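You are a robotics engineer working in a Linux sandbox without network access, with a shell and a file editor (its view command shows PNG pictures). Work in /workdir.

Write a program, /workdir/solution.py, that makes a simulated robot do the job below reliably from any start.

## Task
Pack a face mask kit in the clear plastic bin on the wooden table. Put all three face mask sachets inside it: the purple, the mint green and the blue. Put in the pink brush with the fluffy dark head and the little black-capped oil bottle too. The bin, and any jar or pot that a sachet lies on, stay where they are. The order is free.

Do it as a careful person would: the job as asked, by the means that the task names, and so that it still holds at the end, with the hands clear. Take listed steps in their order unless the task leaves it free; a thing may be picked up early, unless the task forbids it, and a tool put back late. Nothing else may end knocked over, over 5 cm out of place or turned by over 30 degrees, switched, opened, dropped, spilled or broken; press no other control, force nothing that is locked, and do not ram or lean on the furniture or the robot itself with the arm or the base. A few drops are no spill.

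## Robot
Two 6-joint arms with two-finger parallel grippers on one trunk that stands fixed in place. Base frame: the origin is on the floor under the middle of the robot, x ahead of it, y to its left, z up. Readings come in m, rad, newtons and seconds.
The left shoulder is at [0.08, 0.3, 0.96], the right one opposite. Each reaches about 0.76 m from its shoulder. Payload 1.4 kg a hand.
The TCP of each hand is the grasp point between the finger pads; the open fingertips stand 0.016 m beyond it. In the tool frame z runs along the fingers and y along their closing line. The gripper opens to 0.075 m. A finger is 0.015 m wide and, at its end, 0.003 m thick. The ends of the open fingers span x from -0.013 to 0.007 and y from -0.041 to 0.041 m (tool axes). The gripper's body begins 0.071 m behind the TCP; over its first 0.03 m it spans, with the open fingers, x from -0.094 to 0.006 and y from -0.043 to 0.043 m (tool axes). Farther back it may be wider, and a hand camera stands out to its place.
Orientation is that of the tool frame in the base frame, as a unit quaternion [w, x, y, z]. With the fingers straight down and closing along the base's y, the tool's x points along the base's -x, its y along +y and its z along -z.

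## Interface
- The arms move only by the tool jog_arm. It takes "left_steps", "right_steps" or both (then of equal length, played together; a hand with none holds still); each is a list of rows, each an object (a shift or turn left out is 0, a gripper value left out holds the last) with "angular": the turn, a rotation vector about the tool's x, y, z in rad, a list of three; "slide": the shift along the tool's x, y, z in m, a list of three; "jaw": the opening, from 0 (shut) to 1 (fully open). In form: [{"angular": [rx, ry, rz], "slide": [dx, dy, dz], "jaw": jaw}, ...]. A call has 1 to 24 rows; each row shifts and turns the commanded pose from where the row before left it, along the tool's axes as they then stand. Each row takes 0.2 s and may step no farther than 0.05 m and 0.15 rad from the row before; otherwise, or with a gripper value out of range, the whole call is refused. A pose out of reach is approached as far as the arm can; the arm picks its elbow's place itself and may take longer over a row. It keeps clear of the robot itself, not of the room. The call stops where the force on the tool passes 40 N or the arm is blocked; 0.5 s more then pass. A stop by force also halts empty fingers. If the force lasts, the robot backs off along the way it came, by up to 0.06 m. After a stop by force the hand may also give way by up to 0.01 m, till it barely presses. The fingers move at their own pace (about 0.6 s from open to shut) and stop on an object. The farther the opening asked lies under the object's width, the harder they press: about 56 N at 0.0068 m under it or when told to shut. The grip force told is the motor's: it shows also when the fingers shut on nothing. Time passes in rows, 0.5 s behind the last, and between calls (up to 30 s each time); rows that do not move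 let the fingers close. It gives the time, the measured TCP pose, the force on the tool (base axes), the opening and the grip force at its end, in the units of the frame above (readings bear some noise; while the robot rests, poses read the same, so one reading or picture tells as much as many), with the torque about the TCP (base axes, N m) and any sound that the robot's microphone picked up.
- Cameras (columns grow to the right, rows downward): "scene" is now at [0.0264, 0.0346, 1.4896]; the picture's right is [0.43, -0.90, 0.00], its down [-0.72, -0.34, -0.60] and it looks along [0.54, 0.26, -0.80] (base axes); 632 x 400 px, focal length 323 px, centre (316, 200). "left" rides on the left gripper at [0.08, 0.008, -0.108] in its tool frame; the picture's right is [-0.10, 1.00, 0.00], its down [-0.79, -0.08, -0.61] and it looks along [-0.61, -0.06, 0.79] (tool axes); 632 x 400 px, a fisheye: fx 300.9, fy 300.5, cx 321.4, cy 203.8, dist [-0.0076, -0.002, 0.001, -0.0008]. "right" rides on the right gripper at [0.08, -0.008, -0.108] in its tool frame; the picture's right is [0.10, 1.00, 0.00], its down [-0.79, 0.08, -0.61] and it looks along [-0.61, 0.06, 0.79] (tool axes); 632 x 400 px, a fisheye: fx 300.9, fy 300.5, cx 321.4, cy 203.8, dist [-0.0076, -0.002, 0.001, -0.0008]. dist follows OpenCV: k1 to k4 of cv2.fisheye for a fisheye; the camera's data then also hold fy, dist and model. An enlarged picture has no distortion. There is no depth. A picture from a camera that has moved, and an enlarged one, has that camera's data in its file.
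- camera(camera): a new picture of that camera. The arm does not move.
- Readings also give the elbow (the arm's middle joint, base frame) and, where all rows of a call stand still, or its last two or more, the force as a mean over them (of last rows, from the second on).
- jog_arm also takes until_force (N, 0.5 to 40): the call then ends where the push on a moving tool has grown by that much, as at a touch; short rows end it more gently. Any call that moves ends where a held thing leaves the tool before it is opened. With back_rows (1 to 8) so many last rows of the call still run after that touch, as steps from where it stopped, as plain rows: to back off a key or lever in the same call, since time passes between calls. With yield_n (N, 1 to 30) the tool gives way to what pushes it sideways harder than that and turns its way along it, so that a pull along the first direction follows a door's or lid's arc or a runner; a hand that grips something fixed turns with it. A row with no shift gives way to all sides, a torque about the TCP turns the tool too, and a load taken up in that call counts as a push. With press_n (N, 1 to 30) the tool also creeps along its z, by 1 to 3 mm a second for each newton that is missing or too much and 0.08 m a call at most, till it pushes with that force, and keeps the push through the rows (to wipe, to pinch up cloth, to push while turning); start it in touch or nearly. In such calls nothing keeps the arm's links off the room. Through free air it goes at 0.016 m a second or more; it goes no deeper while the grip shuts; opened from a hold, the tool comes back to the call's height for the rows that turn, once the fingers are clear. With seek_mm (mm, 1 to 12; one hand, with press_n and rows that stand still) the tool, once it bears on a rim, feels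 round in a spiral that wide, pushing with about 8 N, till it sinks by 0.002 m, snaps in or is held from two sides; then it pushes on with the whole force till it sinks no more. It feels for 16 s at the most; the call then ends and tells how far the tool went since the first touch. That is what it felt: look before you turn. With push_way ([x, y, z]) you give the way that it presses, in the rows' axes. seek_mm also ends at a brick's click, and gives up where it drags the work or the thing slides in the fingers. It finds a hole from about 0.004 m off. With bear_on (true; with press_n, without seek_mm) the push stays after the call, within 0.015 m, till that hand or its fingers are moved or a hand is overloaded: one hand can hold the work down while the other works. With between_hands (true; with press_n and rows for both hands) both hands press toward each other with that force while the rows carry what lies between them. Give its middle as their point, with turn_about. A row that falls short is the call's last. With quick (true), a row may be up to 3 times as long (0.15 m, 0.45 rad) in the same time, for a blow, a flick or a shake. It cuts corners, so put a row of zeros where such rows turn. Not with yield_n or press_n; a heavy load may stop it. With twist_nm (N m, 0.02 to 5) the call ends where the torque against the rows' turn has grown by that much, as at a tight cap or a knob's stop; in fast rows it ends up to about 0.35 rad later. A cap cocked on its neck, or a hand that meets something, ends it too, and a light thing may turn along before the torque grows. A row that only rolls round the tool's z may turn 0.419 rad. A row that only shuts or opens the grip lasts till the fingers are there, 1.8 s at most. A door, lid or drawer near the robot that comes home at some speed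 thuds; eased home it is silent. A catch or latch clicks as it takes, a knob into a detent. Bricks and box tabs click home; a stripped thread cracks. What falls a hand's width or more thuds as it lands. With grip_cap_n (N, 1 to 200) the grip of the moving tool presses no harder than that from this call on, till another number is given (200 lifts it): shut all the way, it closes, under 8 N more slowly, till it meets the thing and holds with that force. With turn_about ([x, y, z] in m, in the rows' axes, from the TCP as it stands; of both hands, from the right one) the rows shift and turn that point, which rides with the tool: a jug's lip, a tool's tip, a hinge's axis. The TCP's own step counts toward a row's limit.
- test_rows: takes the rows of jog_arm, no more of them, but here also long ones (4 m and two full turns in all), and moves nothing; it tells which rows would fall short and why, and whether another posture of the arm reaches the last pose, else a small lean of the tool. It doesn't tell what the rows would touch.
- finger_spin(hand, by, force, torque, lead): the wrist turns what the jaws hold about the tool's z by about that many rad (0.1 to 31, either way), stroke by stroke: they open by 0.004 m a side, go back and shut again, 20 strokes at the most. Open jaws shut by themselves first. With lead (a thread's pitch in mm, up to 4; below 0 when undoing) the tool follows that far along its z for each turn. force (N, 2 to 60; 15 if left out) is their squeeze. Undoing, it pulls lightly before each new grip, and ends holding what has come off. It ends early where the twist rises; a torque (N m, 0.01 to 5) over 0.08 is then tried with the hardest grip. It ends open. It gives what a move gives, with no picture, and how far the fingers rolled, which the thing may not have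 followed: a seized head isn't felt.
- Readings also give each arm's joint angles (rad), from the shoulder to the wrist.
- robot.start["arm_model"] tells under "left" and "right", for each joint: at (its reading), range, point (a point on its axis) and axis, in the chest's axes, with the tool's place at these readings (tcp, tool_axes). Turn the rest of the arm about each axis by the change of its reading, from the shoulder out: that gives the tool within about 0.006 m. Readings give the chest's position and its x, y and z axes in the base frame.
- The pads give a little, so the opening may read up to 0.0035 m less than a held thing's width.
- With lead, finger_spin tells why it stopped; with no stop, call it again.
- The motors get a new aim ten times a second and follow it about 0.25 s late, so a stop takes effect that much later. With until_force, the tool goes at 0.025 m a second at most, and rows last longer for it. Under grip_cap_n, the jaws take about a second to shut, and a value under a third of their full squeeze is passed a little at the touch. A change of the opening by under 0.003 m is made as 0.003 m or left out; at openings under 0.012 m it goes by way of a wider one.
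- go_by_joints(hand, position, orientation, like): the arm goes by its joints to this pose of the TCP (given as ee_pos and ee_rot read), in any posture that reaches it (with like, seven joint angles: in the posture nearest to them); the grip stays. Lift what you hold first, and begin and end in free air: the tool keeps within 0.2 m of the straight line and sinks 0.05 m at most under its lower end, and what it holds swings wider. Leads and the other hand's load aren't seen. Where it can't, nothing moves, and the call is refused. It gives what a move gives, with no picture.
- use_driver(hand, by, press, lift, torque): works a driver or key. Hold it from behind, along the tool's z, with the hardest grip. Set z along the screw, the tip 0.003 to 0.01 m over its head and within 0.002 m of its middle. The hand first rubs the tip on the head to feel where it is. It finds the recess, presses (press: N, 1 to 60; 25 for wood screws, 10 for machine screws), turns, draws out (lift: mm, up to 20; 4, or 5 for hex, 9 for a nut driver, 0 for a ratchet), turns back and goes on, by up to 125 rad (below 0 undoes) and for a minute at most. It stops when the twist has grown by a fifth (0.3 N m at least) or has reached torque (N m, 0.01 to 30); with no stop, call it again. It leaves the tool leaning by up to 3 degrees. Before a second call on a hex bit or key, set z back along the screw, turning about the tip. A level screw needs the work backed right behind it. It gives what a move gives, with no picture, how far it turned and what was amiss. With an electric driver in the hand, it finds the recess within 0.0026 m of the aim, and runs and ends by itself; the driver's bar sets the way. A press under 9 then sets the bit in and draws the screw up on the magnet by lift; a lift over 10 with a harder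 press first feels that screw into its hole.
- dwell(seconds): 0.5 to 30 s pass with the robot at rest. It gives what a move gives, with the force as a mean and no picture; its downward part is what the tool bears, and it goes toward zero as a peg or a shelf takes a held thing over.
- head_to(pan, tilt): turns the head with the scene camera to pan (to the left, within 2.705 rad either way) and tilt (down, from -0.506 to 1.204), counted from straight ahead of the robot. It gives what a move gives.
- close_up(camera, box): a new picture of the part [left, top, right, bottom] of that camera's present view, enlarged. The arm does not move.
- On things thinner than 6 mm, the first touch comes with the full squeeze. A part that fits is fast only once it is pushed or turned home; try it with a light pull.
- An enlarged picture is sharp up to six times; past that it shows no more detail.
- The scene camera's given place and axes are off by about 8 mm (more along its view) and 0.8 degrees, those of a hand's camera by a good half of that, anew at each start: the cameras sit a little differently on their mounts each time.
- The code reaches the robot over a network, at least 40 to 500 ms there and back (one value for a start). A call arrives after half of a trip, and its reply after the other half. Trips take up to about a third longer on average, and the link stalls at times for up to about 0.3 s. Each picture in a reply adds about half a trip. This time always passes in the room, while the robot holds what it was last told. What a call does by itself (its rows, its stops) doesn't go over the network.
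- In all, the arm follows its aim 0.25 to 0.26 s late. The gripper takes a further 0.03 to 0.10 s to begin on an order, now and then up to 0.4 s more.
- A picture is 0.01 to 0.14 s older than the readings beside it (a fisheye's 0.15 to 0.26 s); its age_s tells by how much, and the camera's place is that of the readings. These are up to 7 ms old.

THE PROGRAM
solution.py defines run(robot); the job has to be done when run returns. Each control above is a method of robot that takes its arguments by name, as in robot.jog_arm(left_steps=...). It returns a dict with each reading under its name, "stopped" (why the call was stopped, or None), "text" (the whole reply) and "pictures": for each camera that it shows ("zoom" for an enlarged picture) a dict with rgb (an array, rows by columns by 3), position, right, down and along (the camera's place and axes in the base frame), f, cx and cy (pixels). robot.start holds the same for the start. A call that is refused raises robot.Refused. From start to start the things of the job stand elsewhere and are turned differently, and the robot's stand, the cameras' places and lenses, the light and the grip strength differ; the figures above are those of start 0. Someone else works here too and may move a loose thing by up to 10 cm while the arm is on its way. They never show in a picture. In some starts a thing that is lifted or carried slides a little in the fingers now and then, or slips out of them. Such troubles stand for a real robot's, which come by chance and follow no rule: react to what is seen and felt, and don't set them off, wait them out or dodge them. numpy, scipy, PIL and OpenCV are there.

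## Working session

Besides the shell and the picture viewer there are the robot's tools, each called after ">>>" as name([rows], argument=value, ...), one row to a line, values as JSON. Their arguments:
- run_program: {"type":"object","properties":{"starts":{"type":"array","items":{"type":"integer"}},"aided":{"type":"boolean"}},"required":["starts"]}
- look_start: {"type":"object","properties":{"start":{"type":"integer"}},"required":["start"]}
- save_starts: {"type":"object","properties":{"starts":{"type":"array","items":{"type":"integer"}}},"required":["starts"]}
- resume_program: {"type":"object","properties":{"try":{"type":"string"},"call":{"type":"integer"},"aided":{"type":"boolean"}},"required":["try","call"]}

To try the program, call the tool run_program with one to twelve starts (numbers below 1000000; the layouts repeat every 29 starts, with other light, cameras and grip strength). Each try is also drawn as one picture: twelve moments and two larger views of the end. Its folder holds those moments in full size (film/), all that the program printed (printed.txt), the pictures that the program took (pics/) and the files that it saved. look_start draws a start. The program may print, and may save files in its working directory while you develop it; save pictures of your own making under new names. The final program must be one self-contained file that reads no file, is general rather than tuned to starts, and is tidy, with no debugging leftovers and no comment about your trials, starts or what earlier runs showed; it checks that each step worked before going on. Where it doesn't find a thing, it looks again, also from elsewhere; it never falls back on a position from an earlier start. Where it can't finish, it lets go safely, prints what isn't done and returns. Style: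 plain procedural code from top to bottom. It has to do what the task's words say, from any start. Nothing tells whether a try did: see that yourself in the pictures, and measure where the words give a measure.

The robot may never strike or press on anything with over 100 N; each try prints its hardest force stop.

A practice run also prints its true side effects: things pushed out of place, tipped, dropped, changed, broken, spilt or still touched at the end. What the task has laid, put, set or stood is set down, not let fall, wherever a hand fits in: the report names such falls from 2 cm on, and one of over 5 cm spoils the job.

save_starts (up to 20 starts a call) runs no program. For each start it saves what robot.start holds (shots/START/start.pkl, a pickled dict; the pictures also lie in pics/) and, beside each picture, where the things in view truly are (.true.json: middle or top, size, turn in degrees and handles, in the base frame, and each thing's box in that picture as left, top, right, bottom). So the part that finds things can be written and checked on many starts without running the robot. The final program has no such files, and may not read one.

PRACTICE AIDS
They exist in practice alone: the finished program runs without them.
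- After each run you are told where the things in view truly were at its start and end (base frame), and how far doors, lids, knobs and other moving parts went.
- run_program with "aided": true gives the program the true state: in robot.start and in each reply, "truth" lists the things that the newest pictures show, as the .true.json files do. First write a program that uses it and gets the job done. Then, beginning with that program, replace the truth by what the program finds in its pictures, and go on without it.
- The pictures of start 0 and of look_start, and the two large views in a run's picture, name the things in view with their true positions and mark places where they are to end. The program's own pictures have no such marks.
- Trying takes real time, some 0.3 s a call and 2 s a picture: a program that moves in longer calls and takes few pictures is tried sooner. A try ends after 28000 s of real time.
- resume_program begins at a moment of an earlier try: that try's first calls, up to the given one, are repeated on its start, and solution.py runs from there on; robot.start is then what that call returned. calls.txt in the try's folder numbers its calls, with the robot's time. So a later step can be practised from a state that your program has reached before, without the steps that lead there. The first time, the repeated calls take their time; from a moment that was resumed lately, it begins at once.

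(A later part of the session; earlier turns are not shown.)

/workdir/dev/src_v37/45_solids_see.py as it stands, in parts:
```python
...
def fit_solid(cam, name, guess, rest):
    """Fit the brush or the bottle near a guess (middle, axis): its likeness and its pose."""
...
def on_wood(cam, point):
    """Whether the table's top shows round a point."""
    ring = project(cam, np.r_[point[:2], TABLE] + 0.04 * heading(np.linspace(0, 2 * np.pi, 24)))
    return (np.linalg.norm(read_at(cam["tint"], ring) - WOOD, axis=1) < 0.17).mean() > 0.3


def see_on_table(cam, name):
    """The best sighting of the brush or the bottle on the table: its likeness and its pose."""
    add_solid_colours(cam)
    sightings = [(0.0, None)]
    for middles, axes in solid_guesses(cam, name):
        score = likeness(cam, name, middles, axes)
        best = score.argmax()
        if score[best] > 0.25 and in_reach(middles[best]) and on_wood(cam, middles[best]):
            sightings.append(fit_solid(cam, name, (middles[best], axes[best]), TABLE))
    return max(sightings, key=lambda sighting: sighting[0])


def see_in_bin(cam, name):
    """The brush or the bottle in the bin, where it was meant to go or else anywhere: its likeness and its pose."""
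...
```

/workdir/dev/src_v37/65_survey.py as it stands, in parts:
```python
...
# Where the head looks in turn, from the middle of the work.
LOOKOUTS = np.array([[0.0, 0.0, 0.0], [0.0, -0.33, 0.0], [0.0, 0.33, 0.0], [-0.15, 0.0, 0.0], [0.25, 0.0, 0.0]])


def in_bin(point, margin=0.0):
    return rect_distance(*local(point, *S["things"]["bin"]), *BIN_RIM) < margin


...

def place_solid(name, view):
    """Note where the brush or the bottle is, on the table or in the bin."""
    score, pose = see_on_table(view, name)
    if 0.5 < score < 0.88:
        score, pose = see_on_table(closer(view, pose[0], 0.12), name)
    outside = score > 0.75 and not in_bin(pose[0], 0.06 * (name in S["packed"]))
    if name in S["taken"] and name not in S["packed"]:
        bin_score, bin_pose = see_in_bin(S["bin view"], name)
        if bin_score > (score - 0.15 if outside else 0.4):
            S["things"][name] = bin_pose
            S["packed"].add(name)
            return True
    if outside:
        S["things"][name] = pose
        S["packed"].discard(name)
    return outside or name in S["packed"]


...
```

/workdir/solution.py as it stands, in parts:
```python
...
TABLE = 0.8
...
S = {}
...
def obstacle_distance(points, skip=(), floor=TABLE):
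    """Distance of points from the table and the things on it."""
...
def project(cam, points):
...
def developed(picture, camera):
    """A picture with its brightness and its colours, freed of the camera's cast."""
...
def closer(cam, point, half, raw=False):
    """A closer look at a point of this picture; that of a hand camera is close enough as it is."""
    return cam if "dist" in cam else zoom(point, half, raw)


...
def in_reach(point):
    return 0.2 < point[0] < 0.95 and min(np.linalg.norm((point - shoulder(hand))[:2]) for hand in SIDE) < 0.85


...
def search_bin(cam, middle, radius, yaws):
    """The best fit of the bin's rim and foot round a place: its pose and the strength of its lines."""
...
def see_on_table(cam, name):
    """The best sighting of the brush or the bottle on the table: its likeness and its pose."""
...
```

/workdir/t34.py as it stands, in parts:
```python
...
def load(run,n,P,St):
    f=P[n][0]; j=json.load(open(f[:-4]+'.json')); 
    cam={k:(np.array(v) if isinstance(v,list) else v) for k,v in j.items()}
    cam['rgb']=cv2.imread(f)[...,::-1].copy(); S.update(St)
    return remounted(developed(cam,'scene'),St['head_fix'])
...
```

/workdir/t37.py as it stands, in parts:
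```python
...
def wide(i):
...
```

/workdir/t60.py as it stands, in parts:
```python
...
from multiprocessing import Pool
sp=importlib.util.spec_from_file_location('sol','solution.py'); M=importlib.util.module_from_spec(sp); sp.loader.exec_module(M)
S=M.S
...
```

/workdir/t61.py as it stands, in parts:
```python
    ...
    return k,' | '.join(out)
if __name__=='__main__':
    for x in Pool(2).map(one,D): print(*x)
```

View /workdir/m1.png

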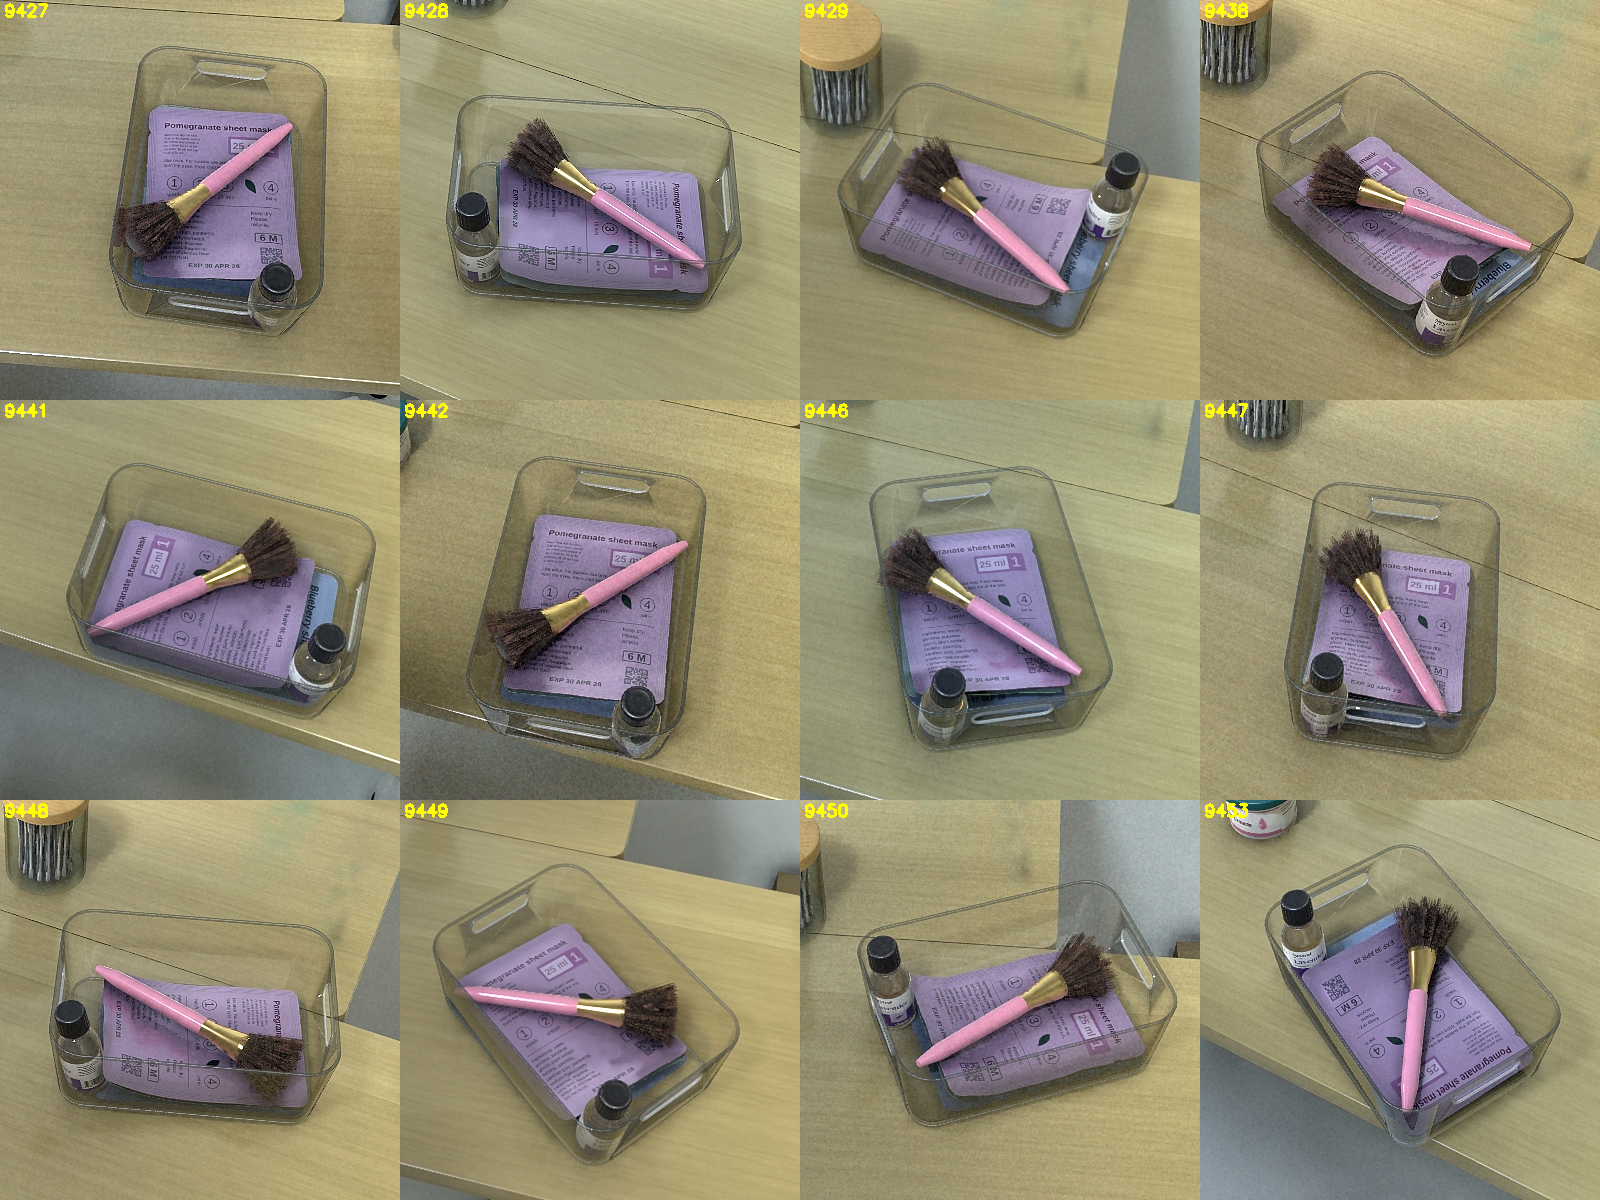

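```bash
cd /workdir && ls runs/041_start9427/pics/*.png | sed 's/.*\///' | tail -32 | tr '\n' ' ' && python3 - <<'E'
import glob,cv2,numpy as np
def tile(f):
    im=cv2.imread(f); im=np.clip(im*min(2.5,190/np.percentile(im,95)),0,255).astype(np.uint8); im=cv2.resize(im,(400,253)); cv2.putText(im,f[14:18]+' '+f.split('/')[-1],(4,16),0,0.55,(0,255,255),2); return im
A=[f'runs/041_start9429/pics/{n}.png' for n in ('023_zoom','028_left','057_left','095_zoom','103_left','106_zoom','112_left','131_zoom')]
cv2.imwrite('m.png',np.vstack([np.hstack([tile(f) for f in R]) for R in (A[:4],A[4:])]))
E
echo; grep -v jog_arm runs/041_start9427/calls.txt | sed -n 52,66p | tr '\n' ';'
```

```text
096_zoom.png 097_zoom.png 102_right.png 112_zoom.png 120_zoom.png 121_zoom.png 126_right.png 135_zoom.png 149_zoom.png 150_zoom.png 151_zoom.png 156_left.png 166_zoom.png 175_zoom.png 176_zoom.png 177_zoom.png 182_right.png 194_zoom.png 203_zoom.png 204_zoom.png 205_zoom.png 206_zoom.png 207_zoom.png 208_zoom.png 212_left.png 221_zoom.png 236_zoom.png 237_zoom.png 238_zoom.png 239_zoom.png 240_zoom.png 241_zoom.png 
77 135.3 s close_up;78 135.5 s close_up;81 145.3 s dwell;82 145.3 s camera;90 161.8 s close_up;97 177.0 s close_up;98 177.2 s close_up;101 211.7 s dwell;102 211.8 s camera;110 225.7 s close_up;123 241.8 s close_up;124 241.9 s close_up;125 242.7 s close_up;128 251.9 s dwell;129 251.9 s camera;
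```

View /workdir/m.png

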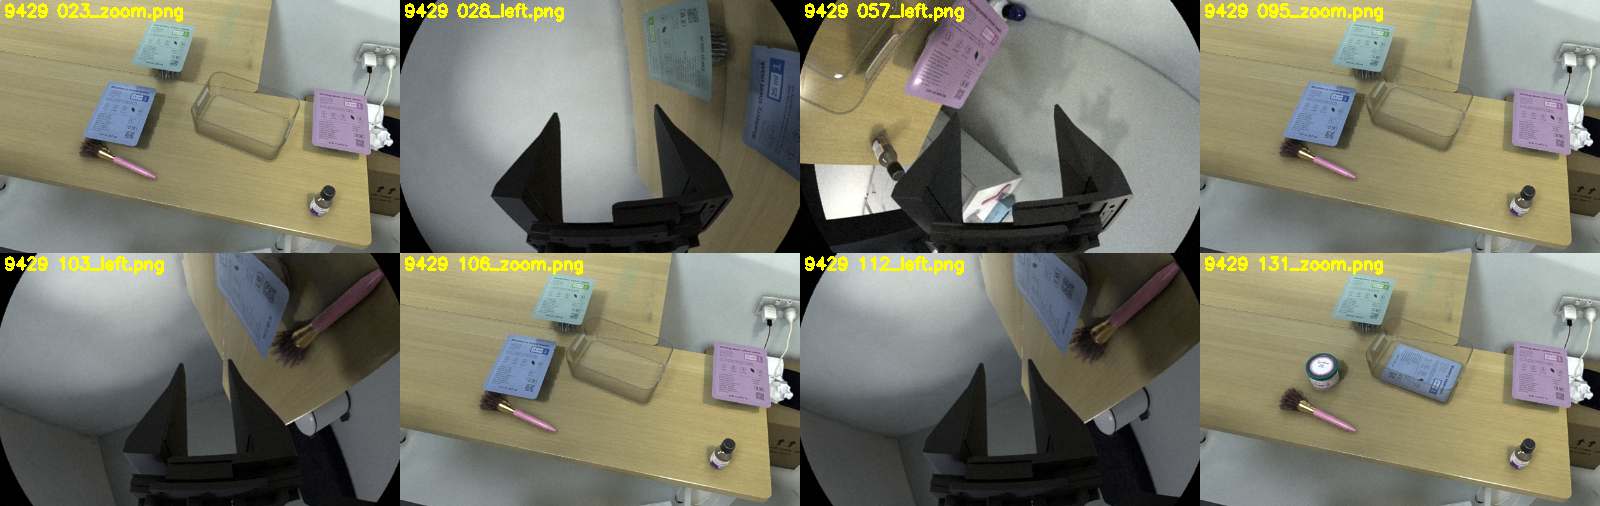

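```bash
cd /workdir && cat > t62.py <<'E'
import sys,json,glob,importlib.util,numpy as np,cv2
sp=importlib.util.spec_from_file_location('sol','solution.py'); M=importlib.util.module_from_spec(sp); sp.loader.exec_module(M); S=M.S
np.set_printoptions(precision=3,suppress=True,linewidth=200)
def raw(f):
    j=json.load(open(f[:-3]+'json')); c={k:(np.array(v) if isinstance(v,list) else v) for k,v in j.items()}; c['rgb']=cv2.imread(f)[...,::-1].copy(); return c
if __name__=='__main__':
    r='runs/041_start9427/pics/'
    S['cast']={}; M.developed(raw(sorted(glob.glob(r+'*_scene.png'))[1]),'scene')
    ims=[]
    for n in (149,151,175,177,203,205,206,207,208,236,238,239,240,241):
        cam=M.developed(raw(f'{r}{n}_zoom.png'),'scene'); sc,p=M.see_on_table(cam,'bottle'); print(n,round(cam['f']),round(sc,2),p)
        im=cam['rgb'][...,::-1].copy()
        if p is not None:
            a,b=M.project(cam,np.array([p[0]-0.04*p[1],p[0]+0.04*p[1]])).astype(int); cv2.line(im,tuple(a),tuple(b),(0,0,255),1)
        im=cv2.resize(im,(400,253)); cv2.putText(im,f'{n} {sc:.2f}',(4,16),0,0.55,(0,255,255),2); ims.append(im)
    while len(ims)%4: ims.append(ims[0]*0)
    cv2.imwrite('m.png',np.vstack([np.hstack(ims[i:i+4]) for i in range(0,len(ims),4)]))
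E
python3 t62.py; tail -48 runs/041_start9427/calls.txt | grep -v jog_arm | tr '\n' ';'
```

```text
149 598 0.68 (array([ 0.378, -0.099,  0.816]), array([-1.   ,  0.022,  0.   ]))
151 1220 0.65 (array([ 0.378, -0.098,  0.816]), array([-1.,  0.,  0.]))
175 598 0.67 (array([ 0.377, -0.098,  0.816]), array([-0.997,  0.075,  0.   ]))
177 1217 0.64 (array([ 0.378, -0.098,  0.816]), array([-0.998,  0.064,  0.   ]))
203 598 0.76 (array([ 0.608, -0.246,  0.816]), array([0.292, 0.956, 0.   ]))
205 1417 0.79 (array([ 0.607, -0.246,  0.816]), array([0.338, 0.941, 0.   ]))
206 598 0.77 (array([ 0.607, -0.246,  0.816]), array([0.271, 0.963, 0.   ]))
207 973 0.77 (array([ 0.606, -0.245,  0.816]), array([0.251, 0.968, 0.   ]))
208 1417 0.79 (array([ 0.608, -0.246,  0.816]), array([0.337, 0.941, 0.   ]))
236 598 0.77 (array([ 0.607, -0.246,  0.816]), array([0.278, 0.961, 0.   ]))
238 1417 0.78 (array([ 0.608, -0.247,  0.816]), array([0.334, 0.943, 0.   ]))
239 598 0.77 (array([ 0.607, -0.246,  0.816]), array([0.287, 0.958, 0.   ]))
240 973 0.78 (array([ 0.606, -0.245,  0.816]), array([0.242, 0.97 , 0.   ]))
241 1417 0.78 (array([ 0.608, -0.247,  0.816]), array([0.349, 0.937, 0.   ]))
163 312.8 s close_up;171 328.7 s close_up;172 328.9 s close_up;173 330.6 s close_up;174 330.9 s close_up;175 331.0 s close_up;176 331.8 s close_up;179 338.2 s dwell;180 338.3 s camera;188 350.9 s close_up;202 369.8 s close_up;203 369.9 s close_up;204 371.1 s close_up;205 371.6 s close_up;206 371.7 s close_up;207 372.9 s close_up;
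```

View /workdir/m.png

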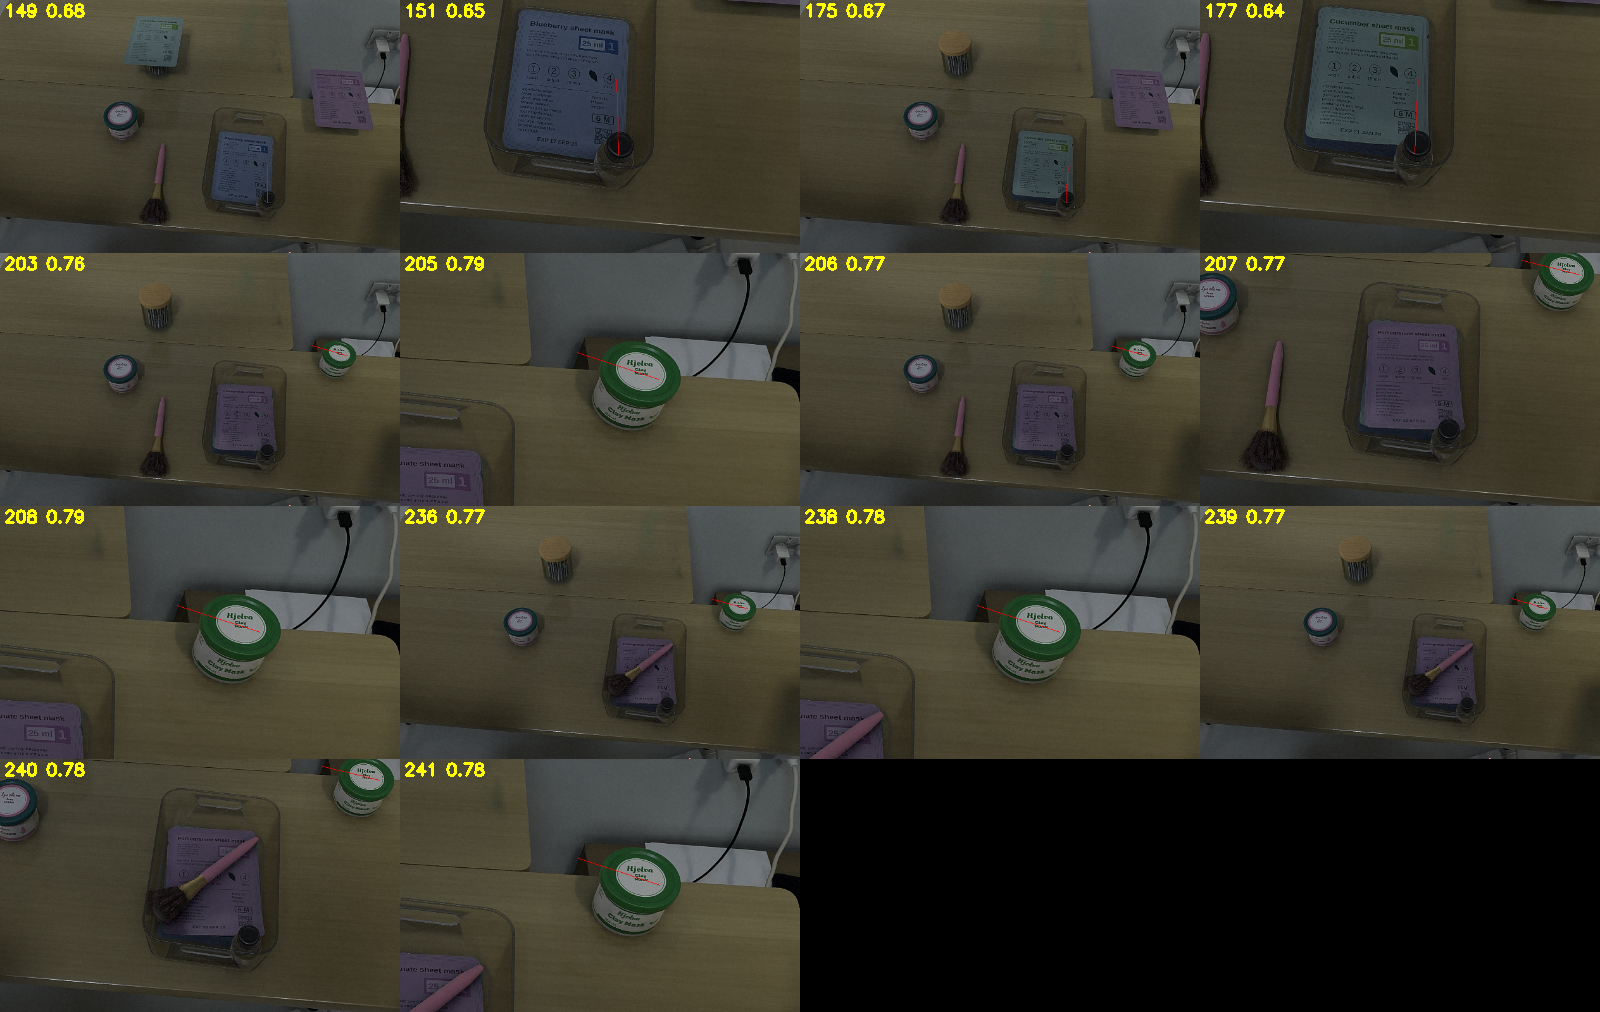

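```bash
cd /workdir && cat > t63.py <<'E'
from t62 import *
from multiprocessing import Pool
def one(r):
    r+='/pics/'; S['cast']={}; S['things']={}; M.developed(raw(sorted(glob.glob(r+'*_scene.png'))[1]),'scene')
    zs=[f for f in sorted(glob.glob(r+'*_zoom.png'))]
    fs=np.array([json.load(open(f[:-3]+'json'))['f'] for f in zs]); wide=[f for f,x in zip(zs,fs) if x<1.1*fs.min()]
    out=[]
    for f,name in ((wide[0],'bottle'),(wide[0],'brush'),(wide[-1],'bottle'),(wide[-1],'brush')):
        cam=M.developed(raw(f),'scene'); sc,p=M.see_on_table(cam,name)
        out.append(f'{sc:.2f}'+(f' {p[0][0]:.2f},{p[0][1]:.2f}' if f==wide[-1] and sc>0.6 else ''))
    return r[14:18],' | '.join(out)
if __name__=='__main__':
    for x in Pool(2).map(one,sorted(glob.glob('runs/037_*')+glob.glob('runs/04[01]_*'))): print(*x)
E
timeout 570 python3 t63.py
```

```text
9369 0.98 | 0.99 | 0.68 0.35,-0.09 | 0.00
9370 0.98 | 1.00 | 0.68 0.49,0.22 | 0.00
9371 0.98 | 0.99 | 0.71 0.59,-0.08 | 0.00
9373 0.98 | 0.98 | 0.60 | 0.00
9375 0.97 | 0.98 | 0.64 0.49,0.21 | 0.00
9377 0.98 | 0.97 | 0.33 | 0.00
9379 0.96 | 0.99 | 0.68 0.54,-0.03 | 0.00
9381 0.96 | 0.99 | 0.70 0.66,0.13 | 0.00
9382 0.97 | 1.00 | 0.71 0.52,0.30 | 0.00
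9383 0.93 | 1.00 | 0.65 0.42,0.03 | 0.00
9384 0.97 | 1.00 | 0.63 0.34,0.03 | 0.00
9385 0.97 | 1.00 | 0.48 | 0.00
9396 0.94 | 1.00 | 0.55 | 0.00
9397 0.98 | 1.00 | 0.68 0.71,0.28 | 0.00
9401 0.97 | 0.97 | 0.69 0.48,0.24 | 0.00
9403 0.97 | 0.99 | 0.67 0.35,0.18 | 0.00
9405 0.94 | 1.00 | 0.67 0.55,0.30 | 0.00
9407 0.98 | 1.00 | 0.67 0.44,0.30 | 0.00
9408 0.99 | 0.99 | 0.65 0.57,-0.06 | 0.00
9411 0.97 | 1.00 | 0.64 0.52,0.28 | 0.00
9415 0.96 | 0.99 | 0.63 0.48,-0.05 | 0.00
9416 0.98 | 1.00 | 0.73 0.45,0.26 | 0.00
9422 0.97 | 0.99 | 0.63 0.53,0.23 | 0.00
9423 0.98 | 0.98 | 0.72 0.63,0.07 | 0.00
9427 0.98 | 0.99 | 0.77 0.61,-0.25 | 0.00
9428 0.98 | 1.00 | 0.69 0.48,0.24 | 0.00
9429 0.97 | 1.00 | 0.70 0.59,-0.00 | 0.00
9438 0.96 | 1.00 | 0.55 | 0.00
9441 0.95 | 1.00 | 0.66 0.37,-0.02 | 0.00
9442 0.98 | 1.00 | 0.65 0.33,0.04 | 0.00
9446 0.94 | 1.00 | 0.38 | 0.00
9447 0.95 | 1.00 | 0.74 0.49,0.23 | 0.00
9448 0.98 | 0.97 | 0.70 0.50,0.22 | 0.00
9449 0.95 | 1.00 | 0.69 0.41,0.01 | 0.00
9450 0.97 | 1.00 | 0.64 0.58,0.08 | 0.00
9453 0.96 | 1.00 | 0.64 0.48,0.35 | 0.00
```

```bash
cd /workdir && cp solution.py dev/solution_v40.py && rm -rf dev/src_v40 && cp -r src dev/src_v40 && python3 - <<'E'
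p='src/45_solids_see.py'
s=open(p).read()
old='''def see_on_table(cam, name):'''
new='''def behind_jar(cam, point):
    """Whether a jar or the pot stands in the line of sight to a point."""
    sight = np.linspace(point, cam["position"], 150)
    return obstacle_distance(sight, [name for name in S["things"] if not name.endswith("support")]).min() < -0.005


def see_on_table(cam, name):'''
assert old in s; s=s.replace(old,new)
old='''        best = score.argmax()
        if score[best] > 0.25 and in_reach(middles[best]) and on_wood(cam, middles[best]):
            sightings.append(fit_solid(cam, name, (middles[best], axes[best]), TABLE))
'''
new='''        middle, axis = middles[score.argmax()], axes[score.argmax()]
        if score.max() > 0.25 and in_reach(middle) and on_wood(cam, middle) and not behind_jar(cam, middle):
            sightings.append(fit_solid(cam, name, (middle, axis), TABLE))
'''
assert old in s; s=s.replace(old,new)
open(p,'w').write(s)
p='src/65_survey.py'
s=open(p).read()
old=s[s.index('def place_solid'):s.index('            S["things"][name] = bin_pose')]
new='''def place_solid(name, view):
    """Note where the brush or the bottle is; an unsure sighting on the table gives way to one in the bin."""
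    score, pose = see_on_table(view, name)
    if 0.5 < score < SURE:
        score, pose = see_on_table(closer(view, pose[0], 0.12), name)
    outside = score > 0.75 and not in_bin(pose[0], 0.06 * (name in S["packed"]))
    if name in S["taken"] and (outside or name not in S["packed"]):
        bin_score, bin_pose = see_in_bin(S["bin view"], name)
        if bin_score > (score - 0.15 if outside and score > SURE else 0.4):
'''
s=s.replace(old,new)
old='''[-0.15, 0.0, 0.0], [0.25, 0.0, 0.0]])
'''
assert old in s
s=s.replace(old,old+'SURE = 0.88              # a likeness that needs no second look\n')
open(p,'w').write(s)
E
./build.sh final; awk 'length>120' solution.py | wc -l
cat > t64.py <<'E'
from t62 import *
from multiprocessing import Pool
import re
def things(purple):
    T={}
    for n,d,z in (('purple',(0,0),0.853),('mint',(0.1,0.41),0.895),('blue',(-0.08,0.46),0.853)): T[n+' support']=np.r_[np.array(purple)+d,z]
    return T
def one(r):
    r+='/pics/'; S['cast']={}; S['things']={}; M.developed(raw(sorted(glob.glob(r+'*_scene.png'))[1]),'scene')
    zs=[f for f in sorted(glob.glob(r+'*_zoom.png'))]
    fs=np.array([json.load(open(f[:-3]+'json'))['f'] for f in zs]); wide=[f for f,x in zip(zs,fs) if x<1.1*fs.min()]
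    cam=M.developed(raw(wide[0]),'scene'); S['things']={}
    b=M.see_on_table(cam,'bottle'); br=M.see_on_table(cam,'brush')
    S['things']=things(b[1][0][:2]+[0.19,-0.03])
    sight=lambda p: M.obstacle_distance(np.linspace(p,cam['position'],150),floor=0).min()
    out=[f'{M.see_on_table(cam,"bottle")[0]-b[0]:.2f} {M.see_on_table(cam,"brush")[0]-br[0]:.2f} sight {sight(b[1][0]):.3f} {sight(br[1][0]):.3f}']
    cam=M.developed(raw(wide[-1]),'scene'); sc,p=M.see_on_table(cam,'bottle'); out.append(f'end {sc:.2f}')
    return r[14:18],' | '.join(out)
if __name__=='__main__':
    for x in Pool(2).map(one,sorted(glob.glob('runs/04[01]_*'))): print(*x)
    r='runs/041_start9427/pics/'; S['cast']={}; M.developed(raw(sorted(glob.glob(r+'*_scene.png'))[1]),'scene')
    for n in (203,205,236,238):
        S['things']=things((0.56,-0.234)); print(n,M.see_on_table(M.developed(raw(f'{r}{n}_zoom.png'),'scene'),'bottle'))
    # second guard on its own: no jars known
    for w,b,c in ((203,204,205),(236,237,238)):
        view,close,near=[M.developed(raw(f'{r}{n}_zoom.png'),'scene') for n in (w,b,c)]
        pose=M.search_bin(close,np.array([0.395,-0.036,-0.07]),0.03,-0.07+np.radians(np.arange(-12,13,2)))[0]
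        M.closer=lambda *a: near
        S.update(things={'bin':pose},packed={'blue','mint','purple','bottle'},taken={'bottle':0},meant={'bottle':(np.array([0.311,-0.074,0.845]),M.UP)}); S['bin view']=close
        print(M.place_solid('bottle',view),S['packed'],S['things']['bottle'],M.see_in_bin(close,'bottle')[0])
E
timeout 550 python3 t64.py
```

```text
1587 solution.py
0
9396 0.00 0.00 sight 0.155 0.148 | end 0.55
9397 0.00 0.00 sight 0.155 0.107 | end 0.68
9401 0.00 0.00 sight 0.155 0.113 | end 0.69
9403 0.00 0.00 sight 0.155 0.085 | end 0.67
9405 0.00 0.00 sight 0.155 0.057 | end 0.67
9407 0.00 0.00 sight 0.155 0.069 | end 0.67
9408 0.00 0.00 sight 0.155 0.076 | end 0.65
9411 0.00 0.00 sight 0.155 0.098 | end 0.64
9415 0.00 0.00 sight 0.155 0.111 | end 0.63
9416 0.00 0.00 sight 0.155 0.124 | end 0.73
9422 0.00 0.00 sight 0.155 0.077 | end 0.63
9423 0.00 0.00 sight 0.155 0.119 | end 0.72
9427 0.00 0.00 sight 0.155 0.117 | end 0.69
9428 0.00 0.00 sight 0.155 0.089 | end 0.69
9429 0.00 0.00 sight 0.155 0.061 | end 0.70
9438 0.00 0.00 sight 0.155 0.103 | end 0.55
9441 0.00 0.00 sight 0.155 0.124 | end 0.66
9442 0.00 0.00 sight 0.155 0.065 | end 0.65
9446 0.00 0.00 sight 0.155 0.080 | end 0.38
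9447 0.00 0.00 sight 0.155 0.133 | end 0.74
9448 0.00 0.00 sight 0.155 0.133 | end 0.70
9449 0.00 0.00 sight 0.155 0.103 | end 0.69
9450 0.00 0.00 sight 0.155 0.094 | end 0.64
9453 0.00 0.00 sight 0.155 0.164 | end 0.64
203 (np.float64(0.6782004146749517), (array([ 0.378, -0.099,  0.816]), array([-0.996,  0.094,  0.   ])))
205 (np.float64(0.4701603249884914), (array([ 0.615, -0.373,  0.816]), array([-0.12 , -0.993,  0.   ])))
236 (np.float64(0.6917453529523279), (array([ 0.377, -0.099,  0.816]), array([-0.996,  0.092,  0.   ])))
238 (np.float64(0.4762326935686359), (array([ 0.615, -0.373,  0.816]), array([-0.121, -0.993,  0.   ])))
True {'mint', 'blue', 'purple', 'bottle'} (array([ 0.313, -0.085,  0.855]), array([0., 0., 1.])) 0.8158784655003312
True {'mint', 'blue', 'purple', 'bottle'} (array([ 0.313, -0.086,  0.855]), array([0., 0., 1.])) 0.8421568626540545
```

>>> run_program(starts=[9456,9458,9460,9462,9464,9466,9468,9472,9473,9478,9479,9485])

```text
start 9456: the program ran to its end; ended at 381 s after 208 calls; force stops 0; side effects: face mask sachet was let fall 2 cm into its place; picture: runs/042_start9456/film.png
truly, at the start (base frame, m): face mask sachet middle [0.56, -0.234, 0.855], turned -90.0 degrees; clear organiser bin middle [0.395, -0.036, 0.837], turned -94.0 degrees; face mask sachet middle [0.66, 0.176, 0.897], turned -90.0 degrees; face mask sachet middle [0.48, 0.226, 0.855], turned -90.0 degrees; makeup brush middle [0.358, 0.131, 0.816], turned -178.0 degrees; oil dropper bottle middle [0.37, -0.204, 0.84], turned -90.0 degrees; lid middle [0.37, -0.204, 0.874], turned -90.0 degrees; lid middle [0.48, 0.226, 0.848], turned -90.0 degrees; face cream jar middle [0.48, 0.226, 0.825], turned -90.0 degrees; lid middle [0.56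, -0.234, 0.848], turned -90.0 degrees; clay mask jar middle [0.56, -0.234, 0.825], turned -90.0 degrees; cotton bud pot middle [0.66, 0.176, 0.847], turned -90.0 degrees
truly, at the end (base frame, m): face mask sachet middle [0.404, -0.038, 0.816]; clear organiser bin middle [0.395, -0.036, 0.837], turned -94.0 degrees; face mask sachet middle [0.405, -0.037, 0.812]; face mask sachet middle [0.404, -0.036, 0.806]; makeup brush middle [0.41, -0.029, 0.828], turned 140.0 degrees; oil dropper bottle middle [0.311, -0.074, 0.844], turned -79.0 degrees; lid middle [0.562, -0.234, 0.848], turned -90.0 degrees; clay mask jar middle [0.562, -0.234, 0.825], turned -90.0 degrees; lid middle [0.307, -0.072, 0.878], turned -79.0 degrees
The kit is packed.

start 9458: the program ran to its end; ended at 438 s after 211 calls; force stops 0; side effects: none; picture: runs/042_start9458/film.png
truly, at the start (base frame, m): face mask sachet middle [0.562, -0.18, 0.855], turned -90.0 degrees; clear organiser bin middle [0.538, 0.021, 0.837], turned 167.0 degrees; face mask sachet middle [0.662, 0.23, 0.897], turned -90.0 degrees; face mask sachet middle [0.482, 0.28, 0.855], turned -90.0 degrees; makeup brush middle [0.389, 0.259, 0.816], turned 77.0 degrees; oil dropper bottle middle [0.372, -0.15, 0.84], turned -90.0 degrees; lid middle [0.482, 0.28, 0.848], turned -90.0 degrees; face cream jar middle [0.482, 0.28, 0.825], turned -90.0 degrees; lid middle [0.372, -0.15, 0.874], turned -90.0 degrees; lid middle [0.562, -0.18, 0.848], turned -90.0 degrees; clay mask jar middle [0.562, -0.18, 0.825], turned -90.0 degrees; cotton bud pot middle [0.662, 0.23, 0.848], turned -90.0 degrees
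truly, at the end (base frame, m): face mask sachet middle [0.54, 0.032, 0.816]; clear organiser bin middle [0.538, 0.021, 0.837], turned 167.0 degrees; face mask sachet middle [0.54, 0.032, 0.812]; face mask sachet middle [0.537, 0.014, 0.805]; makeup brush middle [0.539, 0.043, 0.821], turned -144.0 degrees; oil dropper bottle middle [0.562, -0.068, 0.847], turned -29.0 degrees; lid middle [0.561, -0.18, 0.848], turned -90.0 degrees; clay mask jar middle [0.561, -0.18, 0.825], turned -90.0 degrees
truly, parts that move: dial turns from 0 (shut) to 355 (open) degrees: 0 at the start, 0 to 0 on the way, 0 at the end
The kit is packed.

start 9460: the program ran to its end; ended at 398 s after 206 calls; force stops 0; side effects: none; picture: runs/042_start9460/film.png
truly, at the start (base frame, m): face mask sachet middle [0.61, -0.148, 0.855], turned -90.0 degrees; clear organiser bin middle [0.461, 0.042, 0.837], turned -69.0 degrees; face mask sachet middle [0.71, 0.262, 0.897], turned -90.0 degrees; face mask sachet middle [0.53, 0.312, 0.855], turned -90.0 degrees; makeup brush middle [0.401, 0.329, 0.816], turned 72.0 degrees; oil dropper bottle middle [0.42, -0.118, 0.84], turned -90.0 degrees; lid middle [0.53, 0.312, 0.848], turned -90.0 degrees; face cream jar middle [0.53, 0.312, 0.825], turned -90.0 degrees; lid middle [0.42, -0.118, 0.874], turned -90.0 degrees; lid middle [0.61, -0.148, 0.848], turned -90.0 degrees; clay mask jar middle [0.61, -0.148, 0.825], turned -90.0 degrees; cotton bud pot middle [0.71, 0.262, 0.847], turned -90.0 degrees
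truly, at the end (base frame, m): face mask sachet middle [0.47, 0.046, 0.816]; clear organiser bin middle [0.461, 0.042, 0.837], turned -69.0 degrees; face mask sachet middle [0.47, 0.046, 0.812]; face mask sachet middle [0.468, 0.044, 0.806]; makeup brush middle [0.477, 0.036, 0.827], turned -126.0 degrees; oil dropper bottle middle [0.37, 0.052, 0.845], turned -70.0 degrees; lid middle [0.61, -0.148, 0.848], turned -90.0 degrees
The kit is packed.

start 9462: the program ran to its end; ended at 479 s after 231 calls; force stops 0; side effects: none; picture: runs/042_start9462/film.png
truly, at the start (base frame, m): face mask sachet middle [0.61, -0.01, 0.855], turned -90.0 degrees; clear organiser bin middle [0.572, 0.168, 0.837], turned 82.0 degrees; face mask sachet middle [0.71, 0.4, 0.897], turned -90.0 degrees; face mask sachet middle [0.53, 0.45, 0.855], turned -90.0 degrees; makeup brush middle [0.388, 0.387, 0.816], turned 160.0 degrees; oil dropper bottle middle [0.42, 0.02, 0.84], turned -90.0 degrees; face cream jar middle [0.53, 0.45, 0.825], turned -90.0 degrees; lid middle [0.42, 0.02, 0.874], turned -90.0 degrees; cotton bud pot middle [0.71, 0.4, 0.847], turned -90.0 degrees; clay mask jar middle [0.61, -0.01, 0.825], turned -90.0 degrees
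truly, at the end (base frame, m): face mask sachet middle [0.581, 0.169, 0.817]; clear organiser bin middle [0.572, 0.168, 0.837], turned 82.0 degrees; face mask sachet middle [0.581, 0.169, 0.812]; face mask sachet middle [0.577, 0.167, 0.806]; makeup brush middle [0.581, 0.162, 0.829], turned -147.0 degrees; oil dropper bottle middle [0.497, 0.223, 0.845], turned -74.0 degrees; lid middle [0.526, 0.45, 0.848], turned -90.0 degrees
truly, parts that move: dial turns from 0 (shut) to 355 (open) degrees: 0 at the start, 0 to 0 on the way, 0 at the end
The kit is packed.

start 9464: the program ran to its end; ended at 401 s after 210 calls; force stops 0; side effects: none; picture: runs/042_start9464/film.png
truly, at the start (base frame, m): face mask sachet middle [0.619, -0.18, 0.855], turned -90.0 degrees; clear organiser bin middle [0.481, 0.03, 0.837], turned 118.0 degrees; face mask sachet middle [0.719, 0.23, 0.897], turned -90.0 degrees; face mask sachet middle [0.539, 0.28, 0.855], turned -90.0 degrees; makeup brush middle [0.445, 0.348, 0.816], turned 102.0 degrees; oil dropper bottle middle [0.429, -0.15, 0.84], turned -90.0 degrees; lid middle [0.539, 0.28, 0.848], turned -90.0 degrees; lid middle [0.429, -0.15, 0.874], turned -90.0 degrees; face cream jar middle [0.539, 0.28, 0.825], turned -90.0 degrees; lid middle [0.619, -0.18, 0.848], turned -90.0 degrees; clay mask jar middle [0.619, -0.18, 0.825], turned -90.0 degrees; cotton bud pot middle [0.719, 0.23, 0.848], turned -90.0 degrees
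truly, at the end (base frame, m): face mask sachet middle [0.486, 0.035, 0.816]; clear organiser bin middle [0.479, 0.029, 0.837], turned 119.0 degrees; face mask sachet middle [0.486, 0.035, 0.811]; face mask sachet middle [0.483, 0.031, 0.806]; makeup brush middle [0.493, 0.028, 0.829], turned -115.0 degrees; oil dropper bottle middle [0.387, 0.029, 0.846], turned -86.0 degrees; lid middle [0.615, -0.18, 0.848], turned -89.0 degrees; clay mask jar middle [0.615, -0.18, 0.825], turned -89.0 degrees
truly, parts that move: dial turns from 0 (shut) to 355 (open) degrees: 0 at the start, 0 to 0 on the way, 0 at the end
The kit is packed.

start 9466: the program ran to its end; ended at 407 s after 215 calls; force stops 0; side effects: none; picture: runs/042_start9466/film.png
truly, at the start (base frame, m): face mask sachet middle [0.555, -0.23, 0.855], turned -90.0 degrees; clear organiser bin middle [0.503, 0.049, 0.837], turned 0.0 degrees; face mask sachet middle [0.655, 0.18, 0.897], turned -90.0 degrees; face mask sachet middle [0.475, 0.23, 0.855], turned -90.0 degrees; makeup brush middle [0.403, 0.32, 0.816], turned -5.0 degrees; oil dropper bottle middle [0.365, -0.2, 0.84], turned -90.0 degrees; lid middle [0.365, -0.2, 0.874], turned -90.0 degrees; lid middle [0.475, 0.23, 0.848], turned -90.0 degrees; face cream jar middle [0.475, 0.23, 0.825], turned -90.0 degrees; lid middle [0.555, -0.23, 0.848], turned -90.0 degrees; clay mask jar middle [0.555, -0.23, 0.825], turned -90.0 degrees; cotton bud pot middle [0.655, 0.18, 0.848], turned -90.0 degrees
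truly, at the end (base frame, m): face mask sachet middle [0.504, 0.059, 0.817]; clear organiser bin middle [0.503, 0.049, 0.837], turned 0.0 degrees; face mask sachet middle [0.503, 0.06, 0.812]; face mask sachet middle [0.504, 0.041, 0.806]; makeup brush middle [0.498, 0.049, 0.836], turned 62.0 degrees; oil dropper bottle middle [0.548, -0.032, 0.847], turned -13.0 degrees; lid middle [0.555, -0.23, 0.848], turned -90.0 degrees; clay mask jar middle [0.555, -0.23, 0.825], turned -90.0 degrees
The kit is packed.

start 9468: the program ran to its end; ended at 405 s after 206 calls; force stops 0; side effects: none; picture: runs/042_start9468/film.png
truly, at the start (base frame, m): face mask sachet middle [0.61, -0.016, 0.855], turned -90.0 degrees; clear organiser bin middle [0.61, 0.202, 0.837], turned 172.0 degrees; face mask sachet middle [0.71, 0.394, 0.897], turned -90.0 degrees; face mask sachet middle [0.53, 0.444, 0.855], turned -90.0 degrees; makeup brush middle [0.36, 0.553, 0.816], turned -82.0 degrees; oil dropper bottle middle [0.42, 0.014, 0.84], turned -90.0 degrees; lid middle [0.53, 0.444, 0.848], turned -90.0 degrees; face cream jar middle [0.53, 0.444, 0.825], turned -90.0 degrees; lid middle [0.42, 0.014, 0.874], turned -90.0 degrees; cotton bud pot middle [0.71, 0.394, 0.847], turned -90.0 degrees; clay mask jar middle [0.61, -0.016, 0.825], turned -90.0 degrees
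truly, at the end (base frame, m): face mask sachet middle [0.611, 0.213, 0.816]; clear organiser bin middle [0.61, 0.202, 0.837], turned 172.0 degrees; face mask sachet middle [0.611, 0.213, 0.812]; face mask sachet middle [0.609, 0.193, 0.806]; makeup brush middle [0.617, 0.208, 0.833], turned -120.0 degrees; oil dropper bottle middle [0.642, 0.115, 0.847], turned -79.0 degrees
truly, parts that move: dial turns from 0 (shut) to 355 (open) degrees: 0 at the start, 0 to 0 on the way, 0 at the end
The kit is packed.

start 9472: the program ran to its end; ended at 437 s after 204 calls; force stops 0; side effects: none; picture: runs/042_start9472/film.png
truly, at the start (base frame, m): face mask sachet middle [0.61, -0.082, 0.855], turned -90.0 degrees; clear organiser bin middle [0.491, 0.136, 0.837], turned 148.0 degrees; face mask sachet middle [0.71, 0.328, 0.897], turned -90.0 degrees; face mask sachet middle [0.53, 0.378, 0.855], turned -90.0 degrees; makeup brush middle [0.447, 0.418, 0.816], turned 88.0 degrees; oil dropper bottle middle [0.42, -0.052, 0.84], turned -90.0 degrees; lid middle [0.53, 0.378, 0.848], turned -90.0 degrees; face cream jar middle [0.53, 0.378, 0.825], turned -90.0 degrees; lid middle [0.42, -0.052, 0.874], turned -90.0 degrees; lid middle [0.61, -0.082, 0.848], turned -90.0 degrees; clay mask jar middle [0.61, -0.082, 0.825], turned -90.0 degrees; cotton bud pot middle [0.71, 0.328, 0.847], turned -90.0 degrees
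truly, at the end (base frame, m): face mask sachet middle [0.497, 0.146, 0.816]; clear organiser bin middle [0.491, 0.136, 0.837], turned 148.0 degrees; face mask sachet middle [0.497, 0.145, 0.811]; face mask sachet middle [0.496, 0.144, 0.806]; makeup brush middle [0.511, 0.141, 0.83], turned -92.0 degrees; oil dropper bottle middle [0.411, 0.09, 0.845], turned -61.0 degrees
truly, parts that move: dial turns from 0 (shut) to 355 (open) degrees: 0 at the start, 0 to 0 on the way, 0 at the end
The kit is packed.

start 9473: the program ran to its end; ended at 412 s after 219 calls; force stops 0; side effects: none; picture: runs/042_start9473/film.png
truly, at the start (base frame, m): face mask sachet middle [0.66, -0.281, 0.855], turned -90.0 degrees; clear organiser bin middle [0.576, -0.05, 0.837], turned -109.0 degrees; face mask sachet middle [0.76, 0.129, 0.897], turned -90.0 degrees; face mask sachet middle [0.58, 0.179, 0.855], turned -90.0 degrees; makeup brush middle [0.438, 0.226, 0.816], turned -175.0 degrees; oil dropper bottle middle [0.47, -0.251, 0.84], turned -90.0 degrees; lid middle [0.47, -0.251, 0.874], turned -90.0 degrees; lid middle [0.58, 0.179, 0.848], turned -90.0 degrees; face cream jar middle [0.58, 0.179, 0.825], turned -90.0 degrees; lid middle [0.66, -0.281, 0.848], turned -90.0 degrees; clay mask jar middle [0.66, -0.281, 0.825], turned -90.0 degrees; cotton bud pot middle [0.76, 0.129, 0.847], turned -90.0 degrees
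truly, at the end (base frame, m): face mask sachet middle [0.595, -0.056, 0.817]; clear organiser bin middle [0.574, -0.049, 0.837], turned -109.0 degrees; face mask sachet middle [0.599, -0.058, 0.817]; face mask sachet middle [0.598, -0.058, 0.815]; makeup brush middle [0.564, -0.028, 0.836], turned -177.0 degrees; oil dropper bottle middle [0.488, -0.062, 0.843], turned -67.0 degrees; lid middle [0.66, -0.281, 0.848], turned -90.0 degrees; clay mask jar middle [0.66, -0.281, 0.825], turned -90.0 degrees
brush: the brush is not seen where it was
The kit is packed.

start 9478: the program ran to its end; ended at 372 s after 206 calls; force stops 0; side effects: none; picture: runs/042_start9478/film.png
truly, at the start (base frame, m): face mask sachet middle [0.61, -0.171, 0.855], turned -90.0 degrees; clear organiser bin middle [0.455, 0.053, 0.837], turned 141.0 degrees; face mask sachet middle [0.71, 0.239, 0.897], turned -90.0 degrees; face mask sachet middle [0.53, 0.289, 0.855], turned -90.0 degrees; makeup brush middle [0.391, 0.336, 0.816], turned 19.0 degrees; oil dropper bottle middle [0.42, -0.141, 0.84], turned -90.0 degrees; lid middle [0.53, 0.289, 0.848], turned -90.0 degrees; face cream jar middle [0.53, 0.289, 0.825], turned -90.0 degrees; lid middle [0.42, -0.141, 0.874], turned -90.0 degrees; lid middle [0.61, -0.171, 0.848], turned -90.0 degrees; clay mask jar middle [0.61, -0.171, 0.825], turned -90.0 degrees; cotton bud pot middle [0.71, 0.239, 0.847], turned -90.0 degrees
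truly, at the end (base frame, m): face mask sachet middle [0.459, 0.061, 0.817]; clear organiser bin middle [0.455, 0.053, 0.837], turned 141.0 degrees; face mask sachet middle [0.462, 0.061, 0.812]; face mask sachet middle [0.461, 0.06, 0.806]; makeup brush middle [0.475, 0.07, 0.825], turned -88.0 degrees; oil dropper bottle middle [0.372, 0.016, 0.845], turned -56.0 degrees; lid middle [0.61, -0.171, 0.848], turned -90.0 degrees; clay mask jar middle [0.61, -0.171, 0.825], turned -90.0 degrees
truly, parts that move: dial turns from 0 (shut) to 355 (open) degrees: 0 at the start, 0 to 0 on the way, 0 at the end
The kit is packed.

start 9479: the program ran to its end; ended at 420 s after 215 calls; force stops 0; side effects: none; picture: runs/042_start9479/film.png
truly, at the start (base frame, m): face mask sachet middle [0.561, -0.23, 0.855], turned -90.0 degrees; clear organiser bin middle [0.554, -0.013, 0.837], turned 23.0 degrees; face mask sachet middle [0.661, 0.18, 0.897], turned -90.0 degrees; face mask sachet middle [0.481, 0.23, 0.855], turned -90.0 degrees; makeup brush middle [0.354, 0.232, 0.816], turned -85.0 degrees; oil dropper bottle middle [0.371, -0.2, 0.84], turned -90.0 degrees; lid middle [0.371, -0.2, 0.874], turned -90.0 degrees; lid middle [0.481, 0.23, 0.848], turned -90.0 degrees; face cream jar middle [0.481, 0.23, 0.825], turned -90.0 degrees; lid middle [0.561, -0.23, 0.848], turned -90.0 degrees; clay mask jar middle [0.561, -0.23, 0.825], turned -90.0 degrees; cotton bud pot middle [0.661, 0.18, 0.848], turned -90.0 degrees
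truly, at the end (base frame, m): face mask sachet middle [0.559, -0.023, 0.816]; clear organiser bin middle [0.554, -0.013, 0.837], turned 23.0 degrees; face mask sachet middle [0.557, -0.023, 0.812]; face mask sachet middle [0.555, -0.021, 0.806]; makeup brush middle [0.551, -0.018, 0.837], turned -46.0 degrees; oil dropper bottle middle [0.562, 0.078, 0.844], turned -82.0 degrees; lid middle [0.56, -0.23, 0.848], turned -90.0 degrees; clay mask jar middle [0.56, -0.23, 0.825], turned -90.0 degrees
The kit is packed.

start 9485: the program ran to its end; ended at 416 s after 210 calls; force stops 0; side effects: none; picture: runs/042_start9485/film.png
truly, at the start (base frame, m): face mask sachet middle [0.56, -0.234, 0.855], turned -90.0 degrees; clear organiser bin middle [0.395, -0.036, 0.837], turned -94.0 degrees; face mask sachet middle [0.66, 0.176, 0.897], turned -90.0 degrees; face mask sachet middle [0.48, 0.226, 0.855], turned -90.0 degrees; makeup brush middle [0.358, 0.131, 0.816], turned -178.0 degrees; oil dropper bottle middle [0.37, -0.204, 0.84], turned -90.0 degrees; lid middle [0.37, -0.204, 0.874], turned -90.0 degrees; lid middle [0.48, 0.226, 0.848], turned -90.0 degrees; face cream jar middle [0.48, 0.226, 0.825], turned -90.0 degrees; lid middle [0.56, -0.234, 0.848], turned -90.0 degrees; clay mask jar middle [0.56, -0.234, 0.825], turned -90.0 degrees; cotton bud pot middle [0.66, 0.176, 0.847], turned -90.0 degrees
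truly, at the end (base frame, m): face mask sachet middle [0.406, -0.036, 0.816]; clear organiser bin middle [0.395, -0.036, 0.837], turned -94.0 degrees; face mask sachet middle [0.406, -0.037, 0.812]; face mask sachet middle [0.405, -0.037, 0.806]; makeup brush middle [0.407, -0.029, 0.829], turned 139.0 degrees; oil dropper bottle middle [0.311, -0.073, 0.845], turned -79.0 degrees; lid middle [0.557, -0.234, 0.848], turned -89.0 degrees; clay mask jar middle [0.557, -0.234, 0.825], turned -89.0 degrees; lid middle [0.308, -0.073, 0.879], turned -79.0 degrees
The kit is packed.
```

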